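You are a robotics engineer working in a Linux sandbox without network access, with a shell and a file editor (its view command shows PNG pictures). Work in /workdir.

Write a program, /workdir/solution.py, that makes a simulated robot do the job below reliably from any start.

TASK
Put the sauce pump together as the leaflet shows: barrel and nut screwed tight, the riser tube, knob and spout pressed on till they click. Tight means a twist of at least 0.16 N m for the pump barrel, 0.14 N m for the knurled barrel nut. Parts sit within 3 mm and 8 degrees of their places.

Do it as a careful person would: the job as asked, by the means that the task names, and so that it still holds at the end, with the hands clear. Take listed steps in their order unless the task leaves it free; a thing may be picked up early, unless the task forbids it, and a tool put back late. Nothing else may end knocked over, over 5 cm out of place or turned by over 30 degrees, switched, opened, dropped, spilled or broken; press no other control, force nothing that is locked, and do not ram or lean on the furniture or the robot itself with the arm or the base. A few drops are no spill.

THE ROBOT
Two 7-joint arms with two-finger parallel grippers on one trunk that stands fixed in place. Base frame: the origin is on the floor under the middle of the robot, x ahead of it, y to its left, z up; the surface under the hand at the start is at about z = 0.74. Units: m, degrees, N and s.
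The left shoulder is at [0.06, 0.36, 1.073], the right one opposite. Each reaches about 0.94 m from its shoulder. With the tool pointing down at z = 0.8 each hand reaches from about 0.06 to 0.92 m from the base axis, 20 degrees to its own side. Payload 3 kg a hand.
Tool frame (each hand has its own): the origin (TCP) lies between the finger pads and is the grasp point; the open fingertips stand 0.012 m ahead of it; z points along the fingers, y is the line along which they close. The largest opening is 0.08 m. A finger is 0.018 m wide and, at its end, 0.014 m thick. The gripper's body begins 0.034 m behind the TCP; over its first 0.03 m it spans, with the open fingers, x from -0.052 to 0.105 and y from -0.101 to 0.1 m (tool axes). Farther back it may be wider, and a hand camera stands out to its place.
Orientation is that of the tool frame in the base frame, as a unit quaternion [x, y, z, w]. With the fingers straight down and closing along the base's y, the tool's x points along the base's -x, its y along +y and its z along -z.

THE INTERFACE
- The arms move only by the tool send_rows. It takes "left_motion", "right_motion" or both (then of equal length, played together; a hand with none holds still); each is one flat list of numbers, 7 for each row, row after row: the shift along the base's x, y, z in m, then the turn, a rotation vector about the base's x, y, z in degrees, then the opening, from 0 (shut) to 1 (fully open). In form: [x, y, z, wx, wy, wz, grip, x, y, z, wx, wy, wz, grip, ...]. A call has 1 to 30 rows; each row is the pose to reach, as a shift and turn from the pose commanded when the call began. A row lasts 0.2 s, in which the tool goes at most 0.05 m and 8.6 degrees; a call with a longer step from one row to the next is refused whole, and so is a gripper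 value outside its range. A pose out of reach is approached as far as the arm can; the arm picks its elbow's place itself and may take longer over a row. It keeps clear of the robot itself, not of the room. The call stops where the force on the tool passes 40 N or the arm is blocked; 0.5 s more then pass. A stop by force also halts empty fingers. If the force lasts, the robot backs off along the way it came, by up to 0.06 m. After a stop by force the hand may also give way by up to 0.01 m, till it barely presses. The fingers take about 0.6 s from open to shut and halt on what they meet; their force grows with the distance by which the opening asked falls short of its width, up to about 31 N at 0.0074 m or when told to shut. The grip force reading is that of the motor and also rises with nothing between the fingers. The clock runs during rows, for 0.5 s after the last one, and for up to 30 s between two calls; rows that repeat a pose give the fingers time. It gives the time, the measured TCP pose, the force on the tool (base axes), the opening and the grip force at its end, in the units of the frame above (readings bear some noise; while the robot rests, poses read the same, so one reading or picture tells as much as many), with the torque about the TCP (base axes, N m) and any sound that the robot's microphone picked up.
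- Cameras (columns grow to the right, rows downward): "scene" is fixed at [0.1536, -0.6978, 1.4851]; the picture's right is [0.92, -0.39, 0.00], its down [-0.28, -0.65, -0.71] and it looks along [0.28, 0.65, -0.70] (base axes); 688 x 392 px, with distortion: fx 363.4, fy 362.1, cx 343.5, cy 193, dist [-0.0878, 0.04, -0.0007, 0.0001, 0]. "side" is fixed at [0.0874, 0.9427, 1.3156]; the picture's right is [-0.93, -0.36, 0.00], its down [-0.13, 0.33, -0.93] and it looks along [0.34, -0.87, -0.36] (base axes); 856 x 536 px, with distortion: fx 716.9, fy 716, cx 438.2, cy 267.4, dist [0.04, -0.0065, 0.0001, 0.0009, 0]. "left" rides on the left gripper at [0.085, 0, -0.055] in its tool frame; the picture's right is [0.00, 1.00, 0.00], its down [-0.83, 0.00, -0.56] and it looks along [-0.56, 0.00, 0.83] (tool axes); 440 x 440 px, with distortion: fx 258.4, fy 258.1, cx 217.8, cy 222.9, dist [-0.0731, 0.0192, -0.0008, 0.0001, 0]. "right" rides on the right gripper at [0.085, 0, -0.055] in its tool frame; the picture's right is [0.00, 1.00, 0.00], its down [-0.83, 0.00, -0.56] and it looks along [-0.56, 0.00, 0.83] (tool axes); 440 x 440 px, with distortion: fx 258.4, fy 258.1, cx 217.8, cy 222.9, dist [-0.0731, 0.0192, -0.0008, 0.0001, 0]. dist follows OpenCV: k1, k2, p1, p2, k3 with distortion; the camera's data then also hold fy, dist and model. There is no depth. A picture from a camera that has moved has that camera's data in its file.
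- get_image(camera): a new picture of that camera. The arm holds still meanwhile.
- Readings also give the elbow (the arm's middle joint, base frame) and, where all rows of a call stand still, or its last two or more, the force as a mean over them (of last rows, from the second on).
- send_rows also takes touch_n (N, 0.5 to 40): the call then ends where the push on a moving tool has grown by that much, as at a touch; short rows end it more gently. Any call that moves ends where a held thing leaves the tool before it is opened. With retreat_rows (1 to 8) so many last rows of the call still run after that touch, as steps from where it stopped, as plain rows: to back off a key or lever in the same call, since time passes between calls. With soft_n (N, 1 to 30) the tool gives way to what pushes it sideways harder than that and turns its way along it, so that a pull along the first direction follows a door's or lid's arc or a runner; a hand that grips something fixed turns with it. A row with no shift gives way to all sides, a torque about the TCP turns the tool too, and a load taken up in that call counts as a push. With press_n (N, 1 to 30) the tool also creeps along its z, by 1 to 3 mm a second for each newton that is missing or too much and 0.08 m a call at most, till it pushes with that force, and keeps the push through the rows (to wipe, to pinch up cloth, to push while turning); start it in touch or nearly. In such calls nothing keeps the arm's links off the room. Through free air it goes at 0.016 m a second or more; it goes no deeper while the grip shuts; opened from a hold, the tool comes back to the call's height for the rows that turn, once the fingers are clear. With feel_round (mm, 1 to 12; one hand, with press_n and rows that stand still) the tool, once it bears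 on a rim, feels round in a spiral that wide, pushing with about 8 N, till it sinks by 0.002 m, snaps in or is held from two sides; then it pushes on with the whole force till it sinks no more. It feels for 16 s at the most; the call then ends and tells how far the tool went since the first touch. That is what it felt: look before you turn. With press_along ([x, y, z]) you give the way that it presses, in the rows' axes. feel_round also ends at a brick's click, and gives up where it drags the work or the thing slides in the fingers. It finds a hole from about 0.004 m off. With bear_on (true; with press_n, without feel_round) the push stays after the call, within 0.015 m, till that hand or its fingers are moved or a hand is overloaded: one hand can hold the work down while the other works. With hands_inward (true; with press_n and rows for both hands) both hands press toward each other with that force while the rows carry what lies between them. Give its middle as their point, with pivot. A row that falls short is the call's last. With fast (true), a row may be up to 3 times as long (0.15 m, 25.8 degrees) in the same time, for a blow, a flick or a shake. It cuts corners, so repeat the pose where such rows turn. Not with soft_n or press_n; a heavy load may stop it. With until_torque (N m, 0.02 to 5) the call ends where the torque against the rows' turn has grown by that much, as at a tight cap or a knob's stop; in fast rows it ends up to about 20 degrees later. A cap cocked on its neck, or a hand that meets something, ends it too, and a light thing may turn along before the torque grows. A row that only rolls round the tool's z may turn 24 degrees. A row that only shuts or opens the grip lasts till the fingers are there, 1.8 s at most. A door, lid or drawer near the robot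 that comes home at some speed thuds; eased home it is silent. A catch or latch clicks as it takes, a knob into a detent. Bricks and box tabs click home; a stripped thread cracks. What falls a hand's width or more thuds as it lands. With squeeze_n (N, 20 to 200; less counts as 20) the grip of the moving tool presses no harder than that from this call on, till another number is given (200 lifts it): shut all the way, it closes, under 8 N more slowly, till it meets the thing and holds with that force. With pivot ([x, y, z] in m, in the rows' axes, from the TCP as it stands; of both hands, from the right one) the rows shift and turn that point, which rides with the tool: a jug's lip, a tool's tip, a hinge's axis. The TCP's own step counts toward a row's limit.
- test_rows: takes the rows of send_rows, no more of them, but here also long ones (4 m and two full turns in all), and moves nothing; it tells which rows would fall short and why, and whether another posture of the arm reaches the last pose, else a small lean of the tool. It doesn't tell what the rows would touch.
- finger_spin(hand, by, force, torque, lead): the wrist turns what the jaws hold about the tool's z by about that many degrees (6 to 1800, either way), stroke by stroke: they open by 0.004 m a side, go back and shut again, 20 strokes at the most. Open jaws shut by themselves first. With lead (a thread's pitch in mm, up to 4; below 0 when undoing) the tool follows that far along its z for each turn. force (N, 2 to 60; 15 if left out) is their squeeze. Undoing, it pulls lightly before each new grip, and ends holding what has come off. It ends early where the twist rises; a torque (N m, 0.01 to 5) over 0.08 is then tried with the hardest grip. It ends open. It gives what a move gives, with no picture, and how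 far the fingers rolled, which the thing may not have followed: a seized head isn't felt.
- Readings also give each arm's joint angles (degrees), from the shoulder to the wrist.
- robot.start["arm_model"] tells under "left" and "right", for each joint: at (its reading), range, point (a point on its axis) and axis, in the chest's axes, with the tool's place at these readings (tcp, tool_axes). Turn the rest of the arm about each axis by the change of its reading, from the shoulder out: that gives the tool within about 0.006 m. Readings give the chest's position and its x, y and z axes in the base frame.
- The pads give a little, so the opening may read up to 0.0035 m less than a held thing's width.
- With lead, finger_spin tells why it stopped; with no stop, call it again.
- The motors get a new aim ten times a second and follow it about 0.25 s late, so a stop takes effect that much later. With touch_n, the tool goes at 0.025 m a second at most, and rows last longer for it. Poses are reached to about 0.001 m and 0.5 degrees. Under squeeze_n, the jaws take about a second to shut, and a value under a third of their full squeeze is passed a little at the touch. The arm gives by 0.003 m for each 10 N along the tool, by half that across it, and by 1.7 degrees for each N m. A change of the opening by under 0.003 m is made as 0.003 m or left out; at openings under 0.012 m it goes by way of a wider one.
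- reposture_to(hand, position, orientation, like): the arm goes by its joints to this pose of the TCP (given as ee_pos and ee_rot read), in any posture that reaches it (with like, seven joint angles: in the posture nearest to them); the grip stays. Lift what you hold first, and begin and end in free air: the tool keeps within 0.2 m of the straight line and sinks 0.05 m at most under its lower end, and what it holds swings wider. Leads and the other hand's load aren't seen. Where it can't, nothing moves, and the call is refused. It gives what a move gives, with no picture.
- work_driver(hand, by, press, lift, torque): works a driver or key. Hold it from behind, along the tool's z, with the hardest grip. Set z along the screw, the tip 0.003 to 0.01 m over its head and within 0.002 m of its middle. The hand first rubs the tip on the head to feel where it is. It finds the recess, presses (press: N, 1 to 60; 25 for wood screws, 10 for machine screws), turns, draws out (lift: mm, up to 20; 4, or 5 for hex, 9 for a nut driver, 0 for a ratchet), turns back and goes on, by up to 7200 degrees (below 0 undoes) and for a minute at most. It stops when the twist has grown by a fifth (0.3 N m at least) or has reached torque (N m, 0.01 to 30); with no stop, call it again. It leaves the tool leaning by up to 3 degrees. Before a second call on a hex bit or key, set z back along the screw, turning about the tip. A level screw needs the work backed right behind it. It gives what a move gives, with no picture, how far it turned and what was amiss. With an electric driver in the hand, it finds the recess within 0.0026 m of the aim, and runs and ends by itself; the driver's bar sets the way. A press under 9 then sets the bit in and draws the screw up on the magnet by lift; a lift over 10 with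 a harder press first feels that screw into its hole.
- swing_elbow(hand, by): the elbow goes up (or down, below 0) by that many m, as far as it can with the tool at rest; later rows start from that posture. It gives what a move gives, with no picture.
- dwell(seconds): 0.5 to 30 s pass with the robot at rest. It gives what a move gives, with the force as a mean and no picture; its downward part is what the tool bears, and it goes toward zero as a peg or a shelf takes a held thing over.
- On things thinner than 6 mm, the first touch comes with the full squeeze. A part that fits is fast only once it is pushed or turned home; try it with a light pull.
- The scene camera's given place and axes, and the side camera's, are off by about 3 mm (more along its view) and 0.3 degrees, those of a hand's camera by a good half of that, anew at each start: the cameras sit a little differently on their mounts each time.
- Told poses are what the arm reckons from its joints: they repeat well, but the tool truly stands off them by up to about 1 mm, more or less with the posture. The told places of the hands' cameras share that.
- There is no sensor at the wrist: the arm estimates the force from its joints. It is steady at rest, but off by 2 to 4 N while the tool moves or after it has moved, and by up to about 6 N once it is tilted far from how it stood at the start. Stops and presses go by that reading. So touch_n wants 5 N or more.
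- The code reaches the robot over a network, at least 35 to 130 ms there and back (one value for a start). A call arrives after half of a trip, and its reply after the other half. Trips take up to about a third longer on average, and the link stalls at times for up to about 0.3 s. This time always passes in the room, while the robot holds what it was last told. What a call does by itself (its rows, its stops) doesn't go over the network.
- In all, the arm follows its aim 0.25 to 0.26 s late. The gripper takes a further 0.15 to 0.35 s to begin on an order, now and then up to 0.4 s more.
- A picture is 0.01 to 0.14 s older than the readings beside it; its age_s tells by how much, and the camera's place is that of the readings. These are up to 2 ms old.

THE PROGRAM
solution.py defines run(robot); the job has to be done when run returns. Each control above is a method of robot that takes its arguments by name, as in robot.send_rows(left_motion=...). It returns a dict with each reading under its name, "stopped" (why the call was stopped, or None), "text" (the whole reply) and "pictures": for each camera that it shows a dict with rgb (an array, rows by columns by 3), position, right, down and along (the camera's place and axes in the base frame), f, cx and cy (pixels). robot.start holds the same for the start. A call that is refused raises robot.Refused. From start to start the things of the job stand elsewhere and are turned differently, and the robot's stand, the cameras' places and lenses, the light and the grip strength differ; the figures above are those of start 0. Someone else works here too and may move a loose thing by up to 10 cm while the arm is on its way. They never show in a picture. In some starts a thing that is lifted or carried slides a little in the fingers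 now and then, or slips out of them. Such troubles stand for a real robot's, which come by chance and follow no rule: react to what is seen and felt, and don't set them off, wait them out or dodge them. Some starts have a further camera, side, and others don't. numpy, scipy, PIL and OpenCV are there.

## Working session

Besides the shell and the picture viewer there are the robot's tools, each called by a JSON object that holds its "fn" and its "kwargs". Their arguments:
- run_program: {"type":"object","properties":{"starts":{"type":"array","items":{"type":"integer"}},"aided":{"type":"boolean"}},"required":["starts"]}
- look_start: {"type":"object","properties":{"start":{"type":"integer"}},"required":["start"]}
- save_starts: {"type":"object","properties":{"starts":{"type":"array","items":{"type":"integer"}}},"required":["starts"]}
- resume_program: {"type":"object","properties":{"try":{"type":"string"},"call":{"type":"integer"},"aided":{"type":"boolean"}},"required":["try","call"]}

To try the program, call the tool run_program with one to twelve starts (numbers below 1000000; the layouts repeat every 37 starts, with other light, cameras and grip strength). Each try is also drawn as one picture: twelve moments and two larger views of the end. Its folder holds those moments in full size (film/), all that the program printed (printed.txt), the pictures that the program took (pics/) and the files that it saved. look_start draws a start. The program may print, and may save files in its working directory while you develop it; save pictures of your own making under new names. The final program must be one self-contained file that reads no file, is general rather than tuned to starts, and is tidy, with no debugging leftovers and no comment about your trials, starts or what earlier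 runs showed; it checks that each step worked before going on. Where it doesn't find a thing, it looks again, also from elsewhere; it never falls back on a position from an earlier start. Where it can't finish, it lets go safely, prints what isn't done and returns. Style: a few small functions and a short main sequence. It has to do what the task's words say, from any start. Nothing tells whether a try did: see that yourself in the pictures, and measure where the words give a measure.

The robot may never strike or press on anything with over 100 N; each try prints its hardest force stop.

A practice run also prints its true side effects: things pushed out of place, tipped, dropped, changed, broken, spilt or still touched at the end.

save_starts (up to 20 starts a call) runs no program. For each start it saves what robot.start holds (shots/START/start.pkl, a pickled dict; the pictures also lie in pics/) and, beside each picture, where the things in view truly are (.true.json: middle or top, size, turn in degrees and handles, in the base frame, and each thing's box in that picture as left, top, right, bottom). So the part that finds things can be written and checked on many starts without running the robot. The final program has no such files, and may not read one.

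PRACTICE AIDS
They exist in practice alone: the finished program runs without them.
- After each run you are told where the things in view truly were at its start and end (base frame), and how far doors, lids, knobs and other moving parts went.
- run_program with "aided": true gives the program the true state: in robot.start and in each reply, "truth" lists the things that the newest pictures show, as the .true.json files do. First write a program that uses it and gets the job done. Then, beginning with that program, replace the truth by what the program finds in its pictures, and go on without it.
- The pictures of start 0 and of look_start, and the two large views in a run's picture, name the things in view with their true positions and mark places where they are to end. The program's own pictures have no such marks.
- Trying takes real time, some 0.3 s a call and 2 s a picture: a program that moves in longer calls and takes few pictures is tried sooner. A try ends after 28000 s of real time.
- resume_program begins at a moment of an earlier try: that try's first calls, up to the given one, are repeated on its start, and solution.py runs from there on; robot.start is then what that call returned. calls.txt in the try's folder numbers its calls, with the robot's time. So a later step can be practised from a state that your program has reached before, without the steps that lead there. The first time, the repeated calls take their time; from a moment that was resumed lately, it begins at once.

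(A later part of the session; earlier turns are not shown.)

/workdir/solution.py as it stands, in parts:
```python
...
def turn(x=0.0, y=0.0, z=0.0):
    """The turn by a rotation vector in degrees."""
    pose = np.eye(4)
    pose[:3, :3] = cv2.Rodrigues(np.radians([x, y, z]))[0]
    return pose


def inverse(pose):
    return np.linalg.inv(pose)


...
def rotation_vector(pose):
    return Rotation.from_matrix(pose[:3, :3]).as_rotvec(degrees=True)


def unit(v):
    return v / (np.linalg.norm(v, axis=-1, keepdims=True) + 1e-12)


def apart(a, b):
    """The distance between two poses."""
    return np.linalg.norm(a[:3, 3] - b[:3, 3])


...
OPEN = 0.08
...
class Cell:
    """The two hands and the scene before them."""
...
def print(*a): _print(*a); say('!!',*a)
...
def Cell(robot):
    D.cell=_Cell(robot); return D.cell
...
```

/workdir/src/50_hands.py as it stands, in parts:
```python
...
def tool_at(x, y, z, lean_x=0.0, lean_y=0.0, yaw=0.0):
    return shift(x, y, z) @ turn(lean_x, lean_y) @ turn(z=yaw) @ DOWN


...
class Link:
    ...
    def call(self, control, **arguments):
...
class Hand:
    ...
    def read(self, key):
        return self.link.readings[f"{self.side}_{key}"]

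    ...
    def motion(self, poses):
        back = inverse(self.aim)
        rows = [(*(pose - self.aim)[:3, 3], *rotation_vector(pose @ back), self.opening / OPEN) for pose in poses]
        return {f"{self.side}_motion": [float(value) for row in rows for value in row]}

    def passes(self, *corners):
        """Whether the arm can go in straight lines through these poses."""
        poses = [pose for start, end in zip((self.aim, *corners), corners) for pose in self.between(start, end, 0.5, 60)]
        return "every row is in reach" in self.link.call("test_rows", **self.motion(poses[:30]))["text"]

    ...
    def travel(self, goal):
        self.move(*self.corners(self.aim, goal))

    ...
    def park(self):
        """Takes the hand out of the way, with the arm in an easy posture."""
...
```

```bash
cd /workdir; echo "--- 17"; sed -n '/== spout/,$p' runs/027_start17/log.txt | grep -v "jaws\|creep\|refine" | cut -c1-200 | head -64; echo "--- 28"; grep -B8 -A3 "did not get through" runs/027_start28/log.txt | cut -c1-230 | head -40; echo "--- 5"; grep -B4 -A2 "passed its limit" runs/027_start5/log.txt | cut -c1-200
```

```text
--- 17
[523 969s 1794r] == spout
[525 974s 1797r]    reply: ['the right forearm leant on something, up to 22 N', 'stopped in row 19 (right hand): the arm was blocked; the commanded pose is now the measured one']
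[527 978s 1800r]    reply: ['the right forearm leant on something, up to 17 N']
[531 983s 1807r]  find spout 0.04 share 0.66 err [ 0.1 -1.2  1. ] tilt 175.1/174
[532 983s 1815r]  pick spout right [ 0.544 -0.366  0.756] lean [-2. -3.] roll -82 PASS cost 6.67 crowd 5.96
[540 1002s 1827r]   hold spout share 0.49 moved(tool) [ 1.27 -0.01 -0.51] turned 0.61 err [-0.3 -0.1  1.4] tilt 175.2/174
[544 1011s 1840r]  meeting right [ 0.58  -0.     1.079] lean [91. -5.] roll -59 left [0.628 0.012 1.093] lean [-91.  -6.] roll 45 0.0
[545 1011s 1841r]   hold spout share 0.5 moved(tool) [ 0.65 -0.01  0.04] turned 0.24 err [-0.8 -1.8 -0.9] tilt 91.1/91
[547 1016s 1849r]   fit hand_over spout share 0.65 moved [0.8  1.39 0.62] err [-0.1 -0.6 -0.3] tilt 91.4/91
[556 1028s 1864r]    reply: ['the right forearm leant on something, up to 45 N', 'stopped in row 2 (right hand): the arm was blocked (forearm on something outside); the commanded pose is now the measu
[557 1030s 1866r]    reposture right
[557 1030s 1866r]    reply: ['the right upper arm leant on something, up to 29 N', 'stopped (right hand): the arm was blocked (upper arm on something outside); the commanded pose is now the measured o
[558 1030s 1867r]   hold spout share 0.54 moved(tool) [-0.14 -0.03  0.16] turned 0.03 err [-0.2 -1.4  0.4] tilt 91.1/91
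[560 1031s 1869r]    reply: ['the right upper arm leant on something, up to 14 N']
[561 1032s 1870r]    reply: ['the right upper arm leant on something, up to 32 N', 'stopped in row 2 (right hand): the arm was blocked (upper arm on something outside); the commanded pose is now the m
[562 1032s 1872r]    reposture right
[562 1032s 1872r]    reply: ['the right upper arm leant on something, up to 43 N', 'hardest press of base, trunk or arm so far: 42 N', 'stopped (right hand): the arm was blocked (upper arm on somethin
[564 1036s 1878r]    reply: ['the right upper arm leant on something, up to 43 N', 'hardest press of base, trunk or arm so far: 42 N', 'stopped in row 15 (right hand): the arm was blocked (hand on the
[566 1037s 1880r]    reply: ['the right upper arm leant on something, up to 38 N', 'hardest press of base, trunk or arm so far: 42 N']
[567 1038s 1881r]    reply: ['the right upper arm leant on something, up to 37 N', 'hardest press of base, trunk or arm so far: 42 N', 'stopped in row 2 (right hand): the arm was blocked (forearm on s
[568 1039s 1883r]    reposture right
[568 1039s 1883r]    reply: ['the right upper arm leant on something, up to 33 N', 'hardest press of base, trunk or arm so far: 42 N', 'stopped (right hand): the arm was blocked (upper arm on somethin
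[569 1043s 1887r]    reply: ['the right upper arm leant on something, up to 34 N', 'hardest press of base, trunk or arm so far: 42 N']
[570 1046s 1892r]    reply: ['the right upper arm leant on something, up to 23 N', 'hardest press of base, trunk or arm so far: 42 N']
[571 1047s 1893r]    reply: ['the right upper arm leant on something, up to 20 N', 'hardest press of base, trunk or arm so far: 42 N']
[572 1048s 1895r]    reply: ['the right upper arm leant on something, up to 8 N', 'hardest press of base, trunk or arm so far: 42 N']
[573 1050s 1896r]    reply: ['the right upper arm leant on something, up to 10 N', 'hardest press of base, trunk or arm so far: 42 N']
[573 1050s 1896r] !! Trying again: the spout can't be set in as it is held.
[575 1052s 1898r]    reply: ['the right upper arm leant on something, up to 12 N', 'hardest press of base, trunk or arm so far: 42 N']
[576 1054s 1902r]    reply: ['the right upper arm leant on something, up to 33 N', 'hardest press of base, trunk or arm so far: 42 N']
[578 1055s 1903r]    reply: ['the right upper arm leant on something, up to 8 N', 'hardest press of base, trunk or arm so far: 42 N']
[579 1057s 1904r]    reply: ['the right upper arm leant on something, up to 42 N', 'hardest press of base, trunk or arm so far: 42 N', 'stopped in row 2 (right hand): the arm was blocked (forearm on s
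[580 1059s 1906r]    reposture right
[580 1059s 1906r]    reply: ['the right upper arm leant on something, up to 35 N', 'hardest press of base, trunk or arm so far: 42 N', 'stopped (right hand): the arm was blocked (upper arm on somethin
[582 1060s 1907r]    reply: ['hardest press of base, trunk or arm so far: 42 N']
[583 1061s 1908r]    reply: ['the right forearm leant on something, up to 81 N', 'hardest press of base, trunk or arm so far: 42 N', 'stopped in row 2 (right hand): the arm was blocked (forearm on som
[584 1062s 1909r]    reposture right
[584 1062s 1909r]    reply: ['the right forearm leant on something, up to 56 N', 'hardest press of base, trunk or arm so far: 53 N', 'stopped (right hand): the arm was blocked (forearm on something ou
[586 1067s 1912r]    reply: ['hardest press of base, trunk or arm so far: 53 N']
[589 1071s 1917r]    reply: ['hardest press of base, trunk or arm so far: 53 N']
[590 1071s 1920r]  find spout 0.04 share 0.62 err [ 0.2 -1.8 -1.8] tilt 7.2/7
[592 1080s 1933r]    reply: ['hardest press of base, trunk or arm so far: 53 N']
[593 1082s 1934r]    reply: ['the right forearm leant on something, up to 58 N', 'hardest press of base, trunk or arm so far: 53 N', 'stopped in row 2 (right hand): the arm was blocked (forearm on som
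[594 1083s 1935r]    reposture right
[594 1083s 1935r]    reply: ['the right forearm leant on something, up to 25 N', 'hardest press of base, trunk or arm so far: 53 N', 'stopped (right hand): the arm was blocked (forearm on something ou
[595 1083s 1936r]  pick spout left [0.547 0.286 0.779] lean [-6. -4.] roll 24 final cost 0.0 crowd 0.41
[597 1085s 1937r]    reply: ['the right forearm leant on something, up to 10 N', 'hardest press of base, trunk or arm so far: 53 N']
[598 1086s 1938r]    reply: ['the right forearm leant on something, up to 28 N', 'hardest press of base, trunk or arm so far: 53 N', 'stopped in row 2 (right hand): the arm was blocked (forearm on som
[599 1088s 1939r]    reposture right
[599 1088s 1939r]    reply: ['the right forearm leant on something, up to 33 N', 'hardest press of base, trunk or arm so far: 53 N', 'stopped (right hand): the arm was blocked (forearm on something ou
[600 1092s 1942r]    reply: ['hardest press of base, trunk or arm so far: 53 N']
[602 1094s 1944r]    reply: ['hardest press of base, trunk or arm so far: 53 N']
[603 1095s 1945r]    reply: ['hardest press of base, trunk or arm so far: 53 N']
[604 1098s 1948r]    reply: ['hardest press of base, trunk or arm so far: 53 N']
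[605 1099s 1950r]    reply: ['hardest press of base, trunk or arm so far: 53 N']
[606 1101s 1954r]    reply: ['hardest press of base, trunk or arm so far: 53 N']
[607 1101s 1955r]   hold spout share 0.32 moved(tool) [ 0.55 -0.02 -0.5 ] turned 0.04 err [-0.6 -1.7 -1.1] tilt 6.8/6
[609 1102s 1957r]    reply: ['hardest press of base, trunk or arm so far: 53 N']
[610 1103s 1958r]    reply: ['the right forearm leant on something, up to 61 N', 'hardest press of base, trunk or arm so far: 53 N', 'stopped in row 2 (right hand): the arm was blocked; the commanded 
[611 1104s 1960r]    reposture right
[611 1104s 1960r]    reply: ['the right forearm leant on something, up to 35 N', 'hardest press of base, trunk or arm so far: 53 N', 'stopped (right hand): the arm was blocked (forearm on something ou
[612 1104s 1961r]    test: left hand would fall short: row 3, 4, 5 (row 3: the arm would meet the other arm; short by 0.017 m and 0.0 degrees; no clear postu
[614 1105s 1962r]    reply: ['the right forearm leant on something, up to 26 N', 'hardest press of base, trunk or arm so far: 53 N']
[615 1106s 1963r]    reply: ['the right forearm leant on something, up to 42 N', 'hardest press of base, trunk or arm so far: 53 N', 'stopped in row 2 (right hand): the arm was blocked (forearm on som
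--- 28
[330 602s 1202r]    test: right hand would fall short: row 4 (row 4: joint 1 at its end (1 is at the shoulder); short by 0.013 m and 0.0 degrees; another po
[331 602s 1203r]    test: right hand would fall short: row 4 (row 4: joint 1 at its end (1 is at the shoulder); short by 0.013 m and 0.0 degrees; another po
[332 602s 1204r]    test: right hand would fall short: row 5 (row 5: joint 1 at its end (1 is at the shoulder); short by 0.006 m and 0.0 degrees; another po
[333 602s 1204r]    test: right hand would fall short: row 4 (row 4: joint 1 at its end (1 is at the shoulder); short by 0.007 m and 0.0 degrees; another po
[334 602s 1205r]    test: right hand would fall short: row 4 (row 4: joint 1 at its end (1 is at the shoulder); short by 0.007 m and 0.0 degrees; another po
[338 607s 1216r]   hold nut share 0.39 moved(tool) [ 0.22  0.02 -0.06] turned 0.12 err [-0.1 -0.2 -0.5] tilt 0.2/0
[338 607s 1216r]   fit measure_block block share 0.55 moved [-0.01  0.02  0.24] err [ 1.1 -0.4 -0.2] tilt 0.0/0 yaw 0.1
[340 609s 1221r]    reply: ['right hand out of reach, approached as far as the arm can: row 1 (row 1: joint 1 at its end (1 is at the shoulder); short by 0.003 m and 0.0 degrees)']
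[340 609s 1221r] !! Trying again: the right hand did not get through: out of reach.
[343 614s 1230r]    reply: ['the right upper arm leant on something, up to 117 N', 'hardest press of base, trunk or arm so far: 44 N', 'stopped in row 9 (right hand): the arm was blocked (upper arm on something outside); the comma
[344 615s 1233r]    reposture right
[344 615s 1233r]    reply: ['the right upper arm leant on something, up to 45 N', 'hardest press of base, trunk or arm so far: 44 N', 'stopped (right hand): the arm was blocked (upper arm on something outside); the commanded pose 
--
[429 810s 1623r]  done nut err [-1.  -0.5 -0.4] tilt 0.0/0
[429 810s 1623r] == yellow collar
[431 818s 1634r]    reply: ['hardest press of base, trunk or arm so far: 44 N']
[432 822s 1638r]    reply: ['hardest press of base, trunk or arm so far: 44 N']
[433 828s 1643r]    reposture left
[433 828s 1643r]    reply: ['hardest press of base, trunk or arm so far: 44 N']
[434 828s 1643r]  pick yellow collar right [ 0.548 -0.202  0.769] lean [-0.  0.] roll 51 final cost 0.67 crowd 4.1
[435 831s 1646r]    reply: ['the right upper arm leant on something, up to 33 N', 'hardest press of base, trunk or arm so far: 44 N', 'stopped in row 7 (right hand): the arm was blocked (upper arm on something outside); the comman
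[435 831s 1646r] !! Trying again: the right hand did not get through: stopped in row 7 (right hand): the arm was blocked (upper arm on something outside); the commanded pose is now the measured one.
[437 832s 1646r]    reply: ['hardest press of base, trunk or arm so far: 44 N']
[438 835s 1649r]    reply: ['the right forearm leant on something, up to 55 N', 'hardest press of base, trunk or arm so far: 46 N', 'stopped in row 8 (right hand): the arm was blocked (upper arm on something outside); the commande
[439 837s 1651r]    reposture right
--- 5
[78 128s 323r]  done small ball err [-0.6 -0.2 -0.9] tilt 0.0/35
[78 128s 323r] == seal
[79 128s 324r]  pick seal left [0.546 0.232 0.778] lean [-0.  0.] roll -41 final cost 0.0 crowd 7.58
[81 134s 329r]   refine pick seal 1 share 0.74 err [-0.  -1.1 -0.5] tilt 0.0/0
[84 140s 335r]    reply: ['stopped in row 13 (left hand): the force on the tool passed its limit at 40 N (the readings are from after the stop); the commanded pose is now the measured one']
[85 141s 336r]   creep left 1.62 z 776.3 calls 2 F [-1.8, 1.7, 0.4]
[86 142s 338r]   jaws 7.0 -> 3.0 Mz -0.21 -0.23
```

View /workdir/runs/027_start17/film.png

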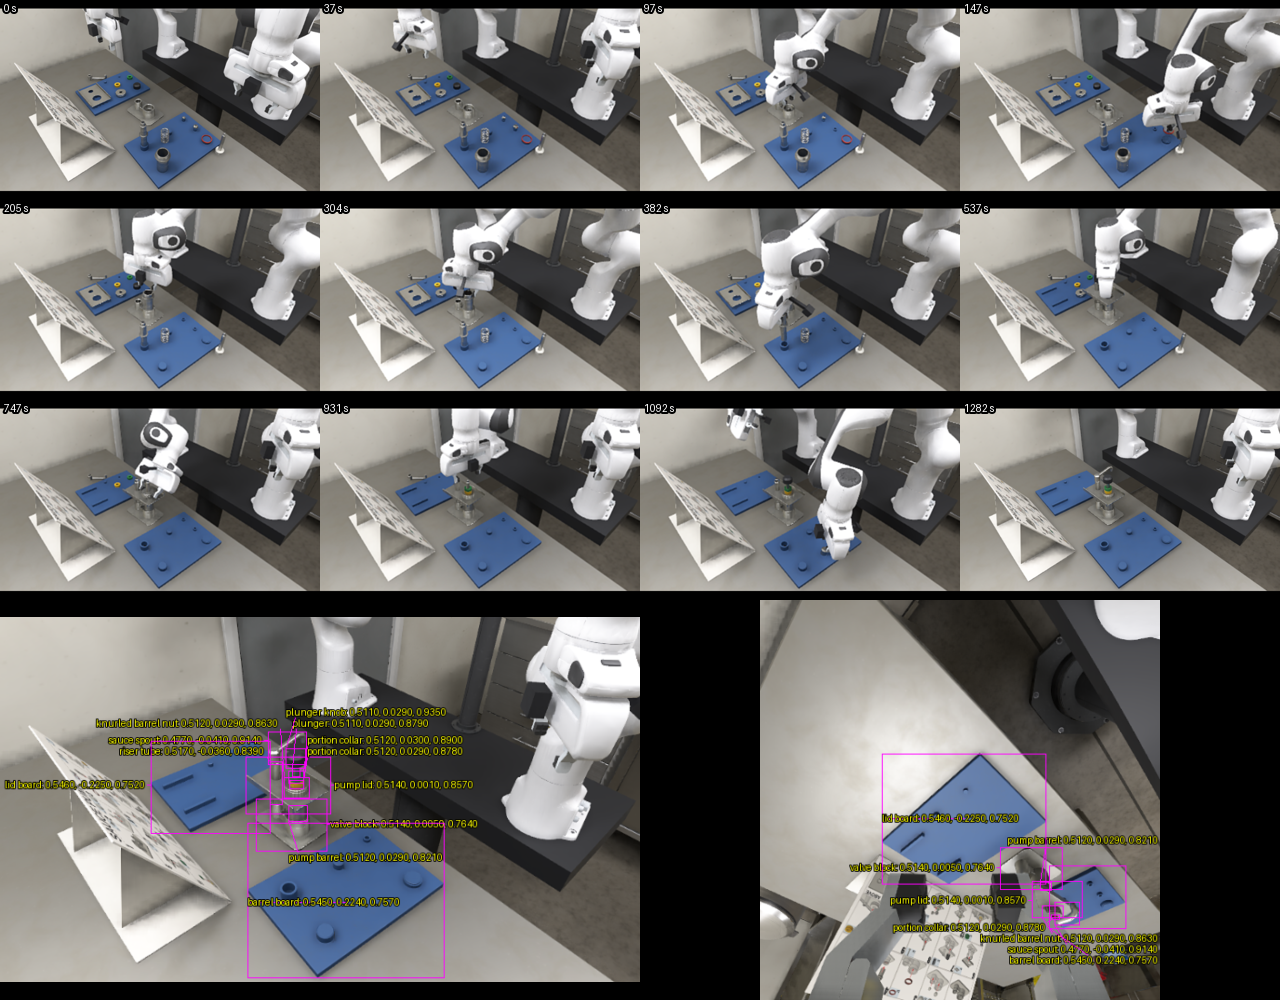

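```bash
cd /workdir; grep -h "lowered" runs/027_start17/log.txt runs/027_start28/log.txt | cut -c1-150; sed -n '/== nut/,/did not get/p' runs/027_start28/log.txt | cut -c1-170 | head -12; cat runs/027_start17/printed.txt | head
```

```text
[53 94s 234r]   lowered True left [0.514 0.031 0.802] lean [0. 0.] roll -2 [24, 29, 11, 124, -12, 28, -39]
[74 125s 288r]   lowered True left [ 0.522 -0.036  0.802] lean [0. 0.] roll -10 [36, 34, 4, 114, -5, 32, -52]
[97 163s 357r]   lowered True left [0.514 0.03  0.789] lean [0. 0.] roll -5 [24, 31, 10, 123, -12, 26, -42]
[119 197s 423r]   lowered True left [0.514 0.032 0.869] lean [-0. -0.] roll 10 [21, 20, 14, 125, -7, 35, -30]
[209 396s 791r]   lowered True left [ 0.522 -0.035  0.88 ] lean [0. 0.] roll -6 [18, 27, 24, 114, -16, 43, -40]
[249 454s 885r]   lowered True right [0.518 0.002 0.866] lean [0. 0.] roll 14 [6, 27, 32, 119, -22, 39, -44]
[303 537s 1015r]   lowered True left [0.513 0.032 0.882] lean [-1. -1.] roll 38 [85, 27, -49, 125, 33, 40, -30]
[375 654s 1211r]   lowered True right [0.514 0.031 0.913] lean [ 0. -0.] roll -6 [63, 22, -24, 116, 12, 45, -47]
[397 693s 1279r]   lowered True right [0.514 0.031 0.903] lean [0. 0.] roll -7 [63, 23, -23, 116, 13, 43, -46]
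[467 879s 1649r]   lowered True right [0.515 0.031 0.903] lean [-1. -0.] roll 13 [85, 30, -46, 115, 28, 48, -77]
[488 917s 1705r]   lowered True right [0.514 0.03  0.911] lean [-0.  0.] roll -7 [88, 31, -50, 114, 31, 49, -58]
[510 956s 1766r]   lowered True right [0.514 0.032 0.943] lean [-0. -0.] roll 4 [160, -40, -112, 112, -44, 60, -21]
[712 1258s 2165r]   lowered True left [ 0.522 -0.034  0.919] lean [-0.  1.] roll 104 [36, 20, 5, 115, 0, 44, 59]
[53 97s 239r]   lowered True left [0.565 0.073 0.802] lean [0. 0.] roll 1 [23, 31, 7, 120, -7, 30, -40]
[74 128s 292r]   lowered True left [0.55  0.008 0.802] lean [0. 0.] roll -1 [30, 33, 5, 115, -6, 32, -42]
[99 166s 363r]   lowered True left [0.565 0.073 0.789] lean [0. 0.] roll 4 [32, 33, -2, 119, 2, 28, -43]
[122 202s 438r]   lowered True left [0.565 0.073 0.869] lean [-0. -0.] roll 10 [32, 22, -2, 121, 2, 36, -36]
[206 400s 847r]   lowered True left [0.55  0.007 0.88 ] lean [ 1. -0.] roll -8 [28, 24, 8, 116, -8, 40, -48]
[243 457s 943r]   lowered True right [0.56  0.044 0.865] lean [-0.  0.] roll -9 [22, 33, 18, 106, -15, 44, -27]
[269 502s 1027r]   lowered True left [0.567 0.072 0.882] lean [1. 0.] roll 5 [38, 23, -8, 119, 5, 39, -43]
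[314 578s 1161r]   lowered True right [0.568 0.072 0.912] lean [ 0. -0.] roll -21 [164, -73, -98, 95, -73, 80, 11]
[377 653s 1318r]   lowered True right [0.568 0.072 0.903] lean [ 0. -0.] roll -9 [164, -76, -96, 94, -76, 82, 0]
[473 902s 1736r]   lowered True right [0.572 0.071 0.903] lean [-1. -0.] roll 30 [43, 32, -3, 98, 1, 50, -76]
[494 939s 1790r]   lowered True right [0.571 0.072 0.911] lean [ 0. -0.] roll -21 [47, 32, -8, 98, 6, 51, -28]
[516 978s 1844r]   lowered True right [0.571 0.073 0.943] lean [-0. -0.] roll 21 [49, 29, -10, 97, 6, 54, -69]
[582 1079s 2000r]   lowered True left [0.552 0.009 0.92 ] lean [ 5. 15.] roll 62 [35, 28, -1, 100, 5, 67, 14]
[319 583s 1169r] == nut
[320 583s 1178r]  pick nut right [ 0.518 -0.12   0.769] lean [0. 0.] roll -35 final cost 0.67 crowd 4.14
[322 592s 1184r]   refine pick nut 1 share 0.56 err [ 0.1 -0.1 -0.5] tilt 0.0/0
[325 598s 1191r]   creep left -0.16 z 770.3 calls 1 F [-0.8, 1.5, -0.6]
[326 599s 1195r]   jaws 0.0 -> 49.4 Mz 0.06 0.02
[328 602s 1200r]   hold nut share 0.37 moved(tool) [ 0.05 -0.02 -0.35] turned 0.37 err [-0.1 -0.4 -1. ] tilt 0.2/0
[329 602s 1201r]    test: right hand would fall short: row 5 (row 5: joint 1 at its end (1 is at the shoulder); short by 0.007 m and 0.0 degrees; another po
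[330 602s 1202r]    test: right hand would fall short: row 4 (row 4: joint 1 at its end (1 is at the shoulder); short by 0.013 m and 0.0 degrees; another po
[331 602s 1203r]    test: right hand would fall short: row 4 (row 4: joint 1 at its end (1 is at the shoulder); short by 0.013 m and 0.0 degrees; another po
[332 602s 1204r]    test: right hand would fall short: row 5 (row 5: joint 1 at its end (1 is at the shoulder); short by 0.006 m and 0.0 degrees; another po
[333 602s 1204r]    test: right hand would fall short: row 4 (row 4: joint 1 at its end (1 is at the shoulder); short by 0.007 m and 0.0 degrees; another po
[334 602s 1205r]    test: right hand would fall short: row 4 (row 4: joint 1 at its end (1 is at the shoulder); short by 0.007 m and 0.0 degrees; another po
Trying again: the spring is not where it was.
Trying again: the plunger left the left hand.
Trying again: the spout can't be set in as it is held.
Trying again: the spout can't be set in as it is held.
Trying again: the spout can't be set in as it is held.
Trying again: the left hand did not get through: stopped in row 5 (right hand): the arm was blocked (forearm on something outside); the commanded pose is now the measured one.
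The pump is assembled.
```

```bash
cd /workdir; python3 - <<'EOF'
def sub(f,a,b,n=1):
    s=open(f).read(); assert s.count(a)>=1,(f,a); assert n==0 or s.count(a)==n,(f,a,s.count(a)); open(f,'w').write(s.replace(a,b))
H='src/50_hands.py'
sub(H,'''        back = inverse(self.aim)
        rows = [(*(pose - self.aim)[:3, 3], *rotation_vector(pose @ back), self.opening / OPEN) for pose in poses]
        return {f"{self.side}_motion": [float(value) for row in rows for value in row]}
''','''        """The rows for these poses, with turns that count on beyond half a turn."""
        rows, turned = [], np.zeros(3)
        for pose in poses:
            short = rotation_vector(pose @ inverse(self.aim))
            turned = min((short, short - 360 * unit(short)), key=lambda vector: np.linalg.norm(vector - turned))
            rows += [*(pose - self.aim)[:3, 3], *turned, self.opening / OPEN]
        return {f"{self.side}_motion": [float(value) for value in rows]}
''')
EOF
cat > dev/e_kin.py <<'EOF'

def run(robot):
    cell=Cell(robot); L,R=cell.hands
    def J(h,tag):
        r=cell.link.readings; print(tag,round(r['clock'],1),[round(q) for q in h.read('joint angles')],np.round(h.read('elbow'),2),'dev',round(apart(h.pose,h.aim)*1000,1),[l[:150] for l in r['text'].split('\n') if not l.startswith(('left_','right_','chest','clock'))])
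    for h in cell.hands: h.park(); J(h,'home')
    for h in (R,L):
        s=h.sign
        for T in (tool_at(0.52,0.03*s,0.95,yaw=-80*s),tool_at(0.45,0.16*s,0.93,yaw=-20*s),tool_at(0.4,0.36*s,0.95,yaw=-45*s),tool_at(0.56,-0.02*s,0.98,lean_x=-20*s,lean_y=-39,yaw=-30*s),tool_at(0.58,0,1.08,lean_x=-88*s,yaw=-45*s)):
            h.travel(T); J(h,h.side+' at %s'%T[:3,3])
            for by in (-0.04,0.3):
                try: cell.link.call('swing_elbow',hand=h.side,by=by); J(h,'  swing %g'%by)
                except Trouble as t: print(t)
            cell.link.call('swing_elbow',hand=h.side,by=-0.04); J(h,'  swing')
            q=h.read('joint angles'); like=[q[0]+q[2],q[1],0,q[3],0,q[5],q[6]]
            try: cell.link.call('reposture_to',hand=h.side,position=T[:3,3].tolist(),orientation=Rotation.from_matrix(T[:3,:3]).as_quat().tolist(),like=like); J(h,'  repo')
            except Trouble as t: print(t)
            h.aim=h.pose
        h.park(); J(h,'home')
    T=tool_at(0.52,0.03,0.95,yaw=25); L.travel(T)
    print(L.passes(*[tool_at(0.52,0.03,0.95,yaw=25-k) for k in range(0,211,30)]))
EOF
cat src/*.py dev/e_kin.py > solution.py
```

```text
(no output)
```

{"fn": "run_program", "kwargs": {"starts": [0], "aided": true}}

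```text
start 0: the program ran to its end; ended at 139 s after 66 calls; force stops 0; side effects: none; picture: runs/028_start0/film.png
truly, at the start (base frame, m): valve block middle [0.467, -0.165, 0.764], turned -89.0 degrees; large valve ball middle [0.44, 0.065, 0.771], turned -90.0 degrees; small valve ball middle [0.44, -0.005, 0.767], turned -90.0 degrees; barrel seal middle [0.445, 0.133, 0.764], turned -90.0 degrees; pump lid middle [0.655, -0.375, 0.772], turned -90.0 degrees; return spring middle [0.492, 0.026, 0.78], turned 85.0 degrees; plunger middle [0.372, 0.082, 0.794], turned -152.0 degrees; portion collar middle [0.564, -0.378, 0.759], turned 162.0 degrees; portion collar middle [0.424, -0.362, 0.759], turned 162.0 degrees; pump barrel middle [0.655, 0.125, 0.798], turned -90.0 degrees; riser tube middle [0.655, 0.015, 0.821], turned -90.0 degrees; knurled barrel nut middle [0.545, -0.31, 0.762], turned -90.0 degrees; plunger knob middle [0.45, -0.31, 0.765], turned -90.0 degrees; sauce spout middle [0.422, -0.422, 0.761], turned -169.0 degrees; barrel board middle [0.555, 0.065, 0.757], turned -90.0 degrees; lid board middle [0.555, -0.375, 0.752], turned -90.0 degrees
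truly, at the end (base frame, m): valve block middle [0.467, -0.165, 0.764], turned -89.0 degrees; large valve ball middle [0.44, 0.065, 0.771], turned -90.0 degrees; small valve ball middle [0.44, -0.005, 0.767], turned -90.0 degrees; barrel seal middle [0.445, 0.133, 0.764], turned -90.0 degrees; pump lid middle [0.655, -0.375, 0.772], turned -90.0 degrees; return spring middle [0.492, 0.026, 0.78], turned 85.0 degrees; plunger middle [0.372, 0.082, 0.794], turned -152.0 degrees; portion collar middle [0.564, -0.378, 0.759], turned 162.0 degrees; portion collar middle [0.424, -0.362, 0.759], turned 162.0 degrees; pump barrel middle [0.655, 0.125, 0.798], turned -90.0 degrees; riser tube middle [0.655, 0.015, 0.821], turned -90.0 degrees; knurled barrel nut middle [0.545, -0.31, 0.762], turned -90.0 degrees; plunger knob middle [0.45, -0.31, 0.765], turned -90.0 degrees; sauce spout middle [0.422, -0.422, 0.761], turned -169.0 degrees; barrel board middle [0.555, 0.065, 0.757], turned -90.0 degrees; sauce pump leaflet middle [0.851, -0.112, 0.873], turned -90.0 degrees
1.33] dev 0.2 []
  swing 0.3 79.1 [58, 13, -22, 122, 7, 46, -49] [0.16 0.26 1.36] dev 0.9 ['left hand out of reach, approached as far as the arm can: row 1']
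  swing 81.0 [101, 31, -69, 120, 36, 54, -69] [0.1  0.16 1.33] dev 0.4 []
  repo 83.2 [54, 12, -18, 122, 5, 46, -48] [0.17 0.26 1.37] dev 0.1 []
left at [0.45 0.16 0.93] 86.0 [53, -6, -26, 148, -4, 37, 10] [0.12 0.35 1.4 ] dev 0.2 ["left joints allow a turn about the tool's z of: [220.0, -110.0]"]
  swing -0.04 88.0 [107, -29, -82, 146, -42, 47, 37] [0.18 0.47 1.35] dev 0.5 []
  swing 0.3 89.3 [94, -13, -68, 148, -19, 39, 21] [0.14 0.39 1.39] dev 0.3 ['left hand out of reach, approached as far as the arm can: row 1']
  swing 90.6 [107, -29, -82, 146, -42, 47, 37] [0.18 0.47 1.35] dev 0.2 []
  repo 93.1 [48, -6, -21, 148, -3, 37, 9] [0.11 0.34 1.4 ] dev 0.4 []
left at [0.4  0.36 0.95] 95.7 [28, -29, -31, 164, -21, 43, -30] [-0.    0.44  1.38] dev 0.8 ["left joints allow a turn about the tool's z of: [210.0, -210.0]"]
  swing -0.04 97.0 [48, -39, -54, 162, -41, 51, -15] [0.   0.53 1.35] dev 0.3 []
  swing 0.3 98.9 [5, -26, -6, 165, -4, 41, -42] [-0.    0.37  1.39] dev 0.6 ['left hand out of reach, approached as far as the arm can: row 1']
  swing 100.7 [46, -37, -52, 162, -39, 50, -17] [0.   0.51 1.35] dev 0.2 []
  repo 102.4 [14, -26, -16, 164, -10, 42, -38] [-0.    0.4   1.39] dev 0.3 []
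left at [ 0.56 -0.02  0.98] 106.0 [29, 14, 1, 122, -94, 2, 93] [0.2  0.28 1.36] dev 0.6 ["left joints allow a turn about the tool's z of: [300.0, -20.0]"]
  swing -0.04 108.3 [-33, 34, 71, 125, -104, 28, 84] [0.27 0.41 1.32] dev 0.9 []
  swing 0.3 109.8 [-10, 19, 43, 123, -98, 12, 90] [0.23 0.33 1.35] dev 0.4 ['left hand out of reach, approached as far as the arm can: row 1']
  swing 111.2 [-33, 34, 71, 125, -104, 28, 84] [0.27 0.4  1.32] dev 0.6 []
  repo 115.8 [79, 19, -47, 134, -26, -12, 37] [0.15 0.22 1.35] dev 0.4 []
left at [0.58 0.   1.08] 120.3 [-52, 99, 90, 127, -31, 17, -21] [0.32 0.56 1.02] dev 0.2 ["left joints allow a turn about the tool's z of: [190.0, -200.0]"]
  swing -0.04 121.2 [-52, 99, 90, 127, -31, 17, -21] [0.32 0.56 1.02] dev 0.3 ['left hand out of reach, approached as far as the arm can: row 1']
  swing 0.3 124.0 [-45, 35, 73, 121, 83, 48, -92] [0.26 0.45 1.32] dev 0.3 []
  swing 125.1 [-49, 46, 80, 122, 74, 39, -90] [0.28 0.48 1.28] dev 0.6 []
  repo 125.9 [-49, 46, 80, 122, 74, 39, -90] [0.28 0.48 1.28] dev 0.6 []
home 135.2 [-4, -47, -6, 155, -5, 72, -52] [-0.11  0.36  1.35] dev 0.0 []
True
```

```bash
cd /workdir; cut -c1-250 runs/028_start0/printed.txt
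```

```text
home 3.8 [5, -48, -14, 155, -11, 73, -46] [-0.12  0.4   1.34] dev 0.0 ["left joints allow a turn about the tool's z of: [210.0, -230.0]"]
home 7.7 [-4, -47, -7, 155, -5, 72, -52] [-0.12 -0.36  1.35] dev 0.5 ["right joints allow a turn about the tool's z of: [230.0, -210.0]"]
right at [ 0.52 -0.03  0.95] 11.2 [26, 12, 10, 122, -3, 46, -42] [ 0.18 -0.28  1.37] dev 0.5 ["right joints allow a turn about the tool's z of: [160.0, -170.0]"]
  swing -0.04 13.3 [-30, 32, 70, 120, -38, 54, -19] [ 0.26 -0.39  1.33] dev 0.4 []
  swing 0.3 14.8 [-3, 15, 39, 122, -13, 47, -35] [ 0.21 -0.31  1.36] dev 0.5 ['right hand out of reach, approached as far as the arm can: row 1']
  swing 16.3 [-30, 32, 70, 120, -38, 54, -19] [ 0.26 -0.39  1.33] dev 0.4 []
  repo 18.5 [17, 12, 19, 122, -6, 46, -40] [ 0.19 -0.29  1.36] dev 0.1 []
right at [ 0.45 -0.16  0.93] 21.3 [18, -5, 10, 148, 1, 37, 7] [ 0.11 -0.33  1.4 ] dev 0.2 ["right joints allow a turn about the tool's z of: [110.0, -210.0]"]
  swing -0.04 23.8 [-52, -28, 82, 146, 40, 46, -21] [ 0.04 -0.2   1.36] dev 0.1 []
  swing 0.3 25.3 [-27, -9, 55, 148, 12, 37, -1] [ 0.09 -0.3   1.39] dev 0.2 ['right hand out of reach, approached as far as the arm can: row 1']
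  swing 26.9 [-52, -28, 82, 146, 40, 46, -21] [ 0.04 -0.2   1.36] dev 0.1 []
  repo 29.3 [6, -5, 21, 148, 3, 37, 5] [ 0.1  -0.33  1.39] dev 0.2 []
right at [ 0.4  -0.36  0.95] 31.9 [-2, -26, 2, 165, 2, 40, -46] [-0.   -0.36  1.39] dev 0.8 ["right joints allow a turn about the tool's z of: [210.0, -210.0]"]
  swing -0.04 33.8 [-46, -37, 52, 163, 39, 50, -73] [ 0.   -0.21  1.35] dev 0.5 []
  swing 0.3 35.3 [-17, -27, 19, 165, 13, 41, -54] [-0.   -0.31  1.39] dev 0.7 ['right hand out of reach, approached as far as the arm can: row 1']
  swing 36.8 [-46, -37, 51, 163, 39, 49, -73] [ 0.   -0.21  1.36] dev 0.5 []
  repo 38.6 [-14, -26, 16, 164, 10, 41, -52] [-0.   -0.32  1.39] dev 0.4 []
right at [0.56 0.02 0.98] 42.8 [-6, 18, 38, 123, -98, 10, 90] [ 0.22 -0.32  1.35] dev 0.6 ["right joints allow a turn about the tool's z of: [30.0, -300.0]"]
  swing -0.04 44.3 [-34, 35, 71, 125, -105, 28, 84] [ 0.27 -0.41  1.32] dev 0.5 []
  swing 0.3 45.7 [-13, 20, 46, 123, -99, 13, 90] [ 0.23 -0.34  1.35] dev 0.2 ['right hand out of reach, approached as far as the arm can: row 1']
  swing 47.1 [-34, 35, 71, 125, -105, 28, 84] [ 0.27 -0.41  1.32] dev 0.5 []
  repo 51.5 [77, 18, -43, 135, -14, -12, 26] [ 0.15 -0.22  1.35] dev 0.5 []
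right at [0.58 0.   1.08] 56.1 [-52, 98, 90, 127, -32, 17, -19] [ 0.32 -0.56  1.03] dev 0.8 ["right joints allow a turn about the tool's z of: [200.0, -190.0]"]
  swing -0.04 56.9 [-52, 98, 90, 127, -32, 17, -19] [ 0.32 -0.56  1.03] dev 0.7 ['right hand out of reach, approached as far as the arm can: row 1']
  swing 0.3 59.9 [-44, 32, 71, 121, 84, 50, -92] [ 0.25 -0.43  1.33] dev 0.8 []
  swing 61.0 [-49, 46, 81, 122, 73, 38, -89] [ 0.28 -0.48  1.28] dev 0.9 []
  repo 61.8 [-49, 46, 81, 122, 73, 39, -90] [ 0.28 -0.49  1.28] dev 0.4 []
home 71.4 [-4, -47, -6, 155, -5, 72, -52] [-0.11 -0.36  1.35] dev 0.0 []
left at [0.52 0.03 0.95] 75.0 [36, 12, 0, 122, 0, 46, -44] [0.18 0.27 1.37] dev 0.5 ["left joints allow a turn about the tool's z of: [170.0, -170.0]"]
  swing -0.04 77.2 [101, 30, -69, 120, 36, 54, -68] [0.1  0.16 1.33] dev 0.2 []
  swing 0.3 79.1 [58, 13, -22, 122, 7, 46, -49] [0.16 0.26 1.36] dev 0.9 ['left hand out of reach, approached as far as the arm can: row 1']
  swing 81.0 [101, 31, -69, 120, 36, 54, -69] [0.1  0.16 1.33] dev 0.4 []
  repo 83.2 [54, 12, -18, 122, 5, 46, -48] [0.17 0.26 1.37] dev 0.1 []
left at [0.45 0.16 0.93] 86.0 [53, -6, -26, 148, -4, 37, 10] [0.12 0.35 1.4 ] dev 0.2 ["left joints allow a turn about the tool's z of: [220.0, -110.0]"]
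  swing -0.04 88.0 [107, -29, -82, 146, -42, 47, 37] [0.18 0.47 1.35] dev 0.5 []
  swing 0.3 89.3 [94, -13, -68, 148, -19, 39, 21] [0.14 0.39 1.39] dev 0.3 ['left hand out of reach, approached as far as the arm can: row 1']
  swing 90.6 [107, -29, -82, 146, -42, 47, 37] [0.18 0.47 1.35] dev 0.2 []
  repo 93.1 [48, -6, -21, 148, -3, 37, 9] [0.11 0.34 1.4 ] dev 0.4 []
left at [0.4  0.36 0.95] 95.7 [28, -29, -31, 164, -21, 43, -30] [-0.    0.44  1.38] dev 0.8 ["left joints allow a turn about the tool's z of: [210.0, -210.0]"]
  swing -0.04 97.0 [48, -39, -54, 162, -41, 51, -15] [0.   0.53 1.35] dev 0.3 []
  swing 0.3 98.9 [5, -26, -6, 165, -4, 41, -42] [-0.    0.37  1.39] dev 0.6 ['left hand out of reach, approached as far as the arm can: row 1']
  swing 100.7 [46, -37, -52, 162, -39, 50, -17] [0.   0.51 1.35] dev 0.2 []
  repo 102.4 [14, -26, -16, 164, -10, 42, -38] [-0.    0.4   1.39] dev 0.3 []
left at [ 0.56 -0.02  0.98] 106.0 [29, 14, 1, 122, -94, 2, 93] [0.2  0.28 1.36] dev 0.6 ["left joints allow a turn about the tool's z of: [300.0, -20.0]"]
  swing -0.04 108.3 [-33, 34, 71, 125, -104, 28, 84] [0.27 0.41 1.32] dev 0.9 []
  swing 0.3 109.8 [-10, 19, 43, 123, -98, 12, 90] [0.23 0.33 1.35] dev 0.4 ['left hand out of reach, approached as far as the arm can: row 1']
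  swing 111.2 [-33, 34, 71, 125, -104, 28, 84] [0.27 0.4  1.32] dev 0.6 []
  repo 115.8 [79, 19, -47, 134, -26, -12, 37] [0.15 0.22 1.35] dev 0.4 []
left at [0.58 0.   1.08] 120.3 [-52, 99, 90, 127, -31, 17, -21] [0.32 0.56 1.02] dev 0.2 ["left joints allow a turn about the tool's z of: [190.0, -200.0]"]
  swing -0.04 121.2 [-52, 99, 90, 127, -31, 17, -21] [0.32 0.56 1.02] dev 0.3 ['left hand out of reach, approached as far as the arm can: row 1']
  swing 0.3 124.0 [-45, 35, 73, 121, 83, 48, -92] [0.26 0.45 1.32] dev 0.3 []
  swing 125.1 [-49, 46, 80, 122, 74, 39, -90] [0.28 0.48 1.28] dev 0.6 []
  repo 125.9 [-49, 46, 80, 122, 74, 39, -90] [0.28 0.48 1.28] dev 0.6 []
home 135.2 [-4, -47, -6, 155, -5, 72, -52] [-0.11  0.36  1.35] dev 0.0 []
True
```

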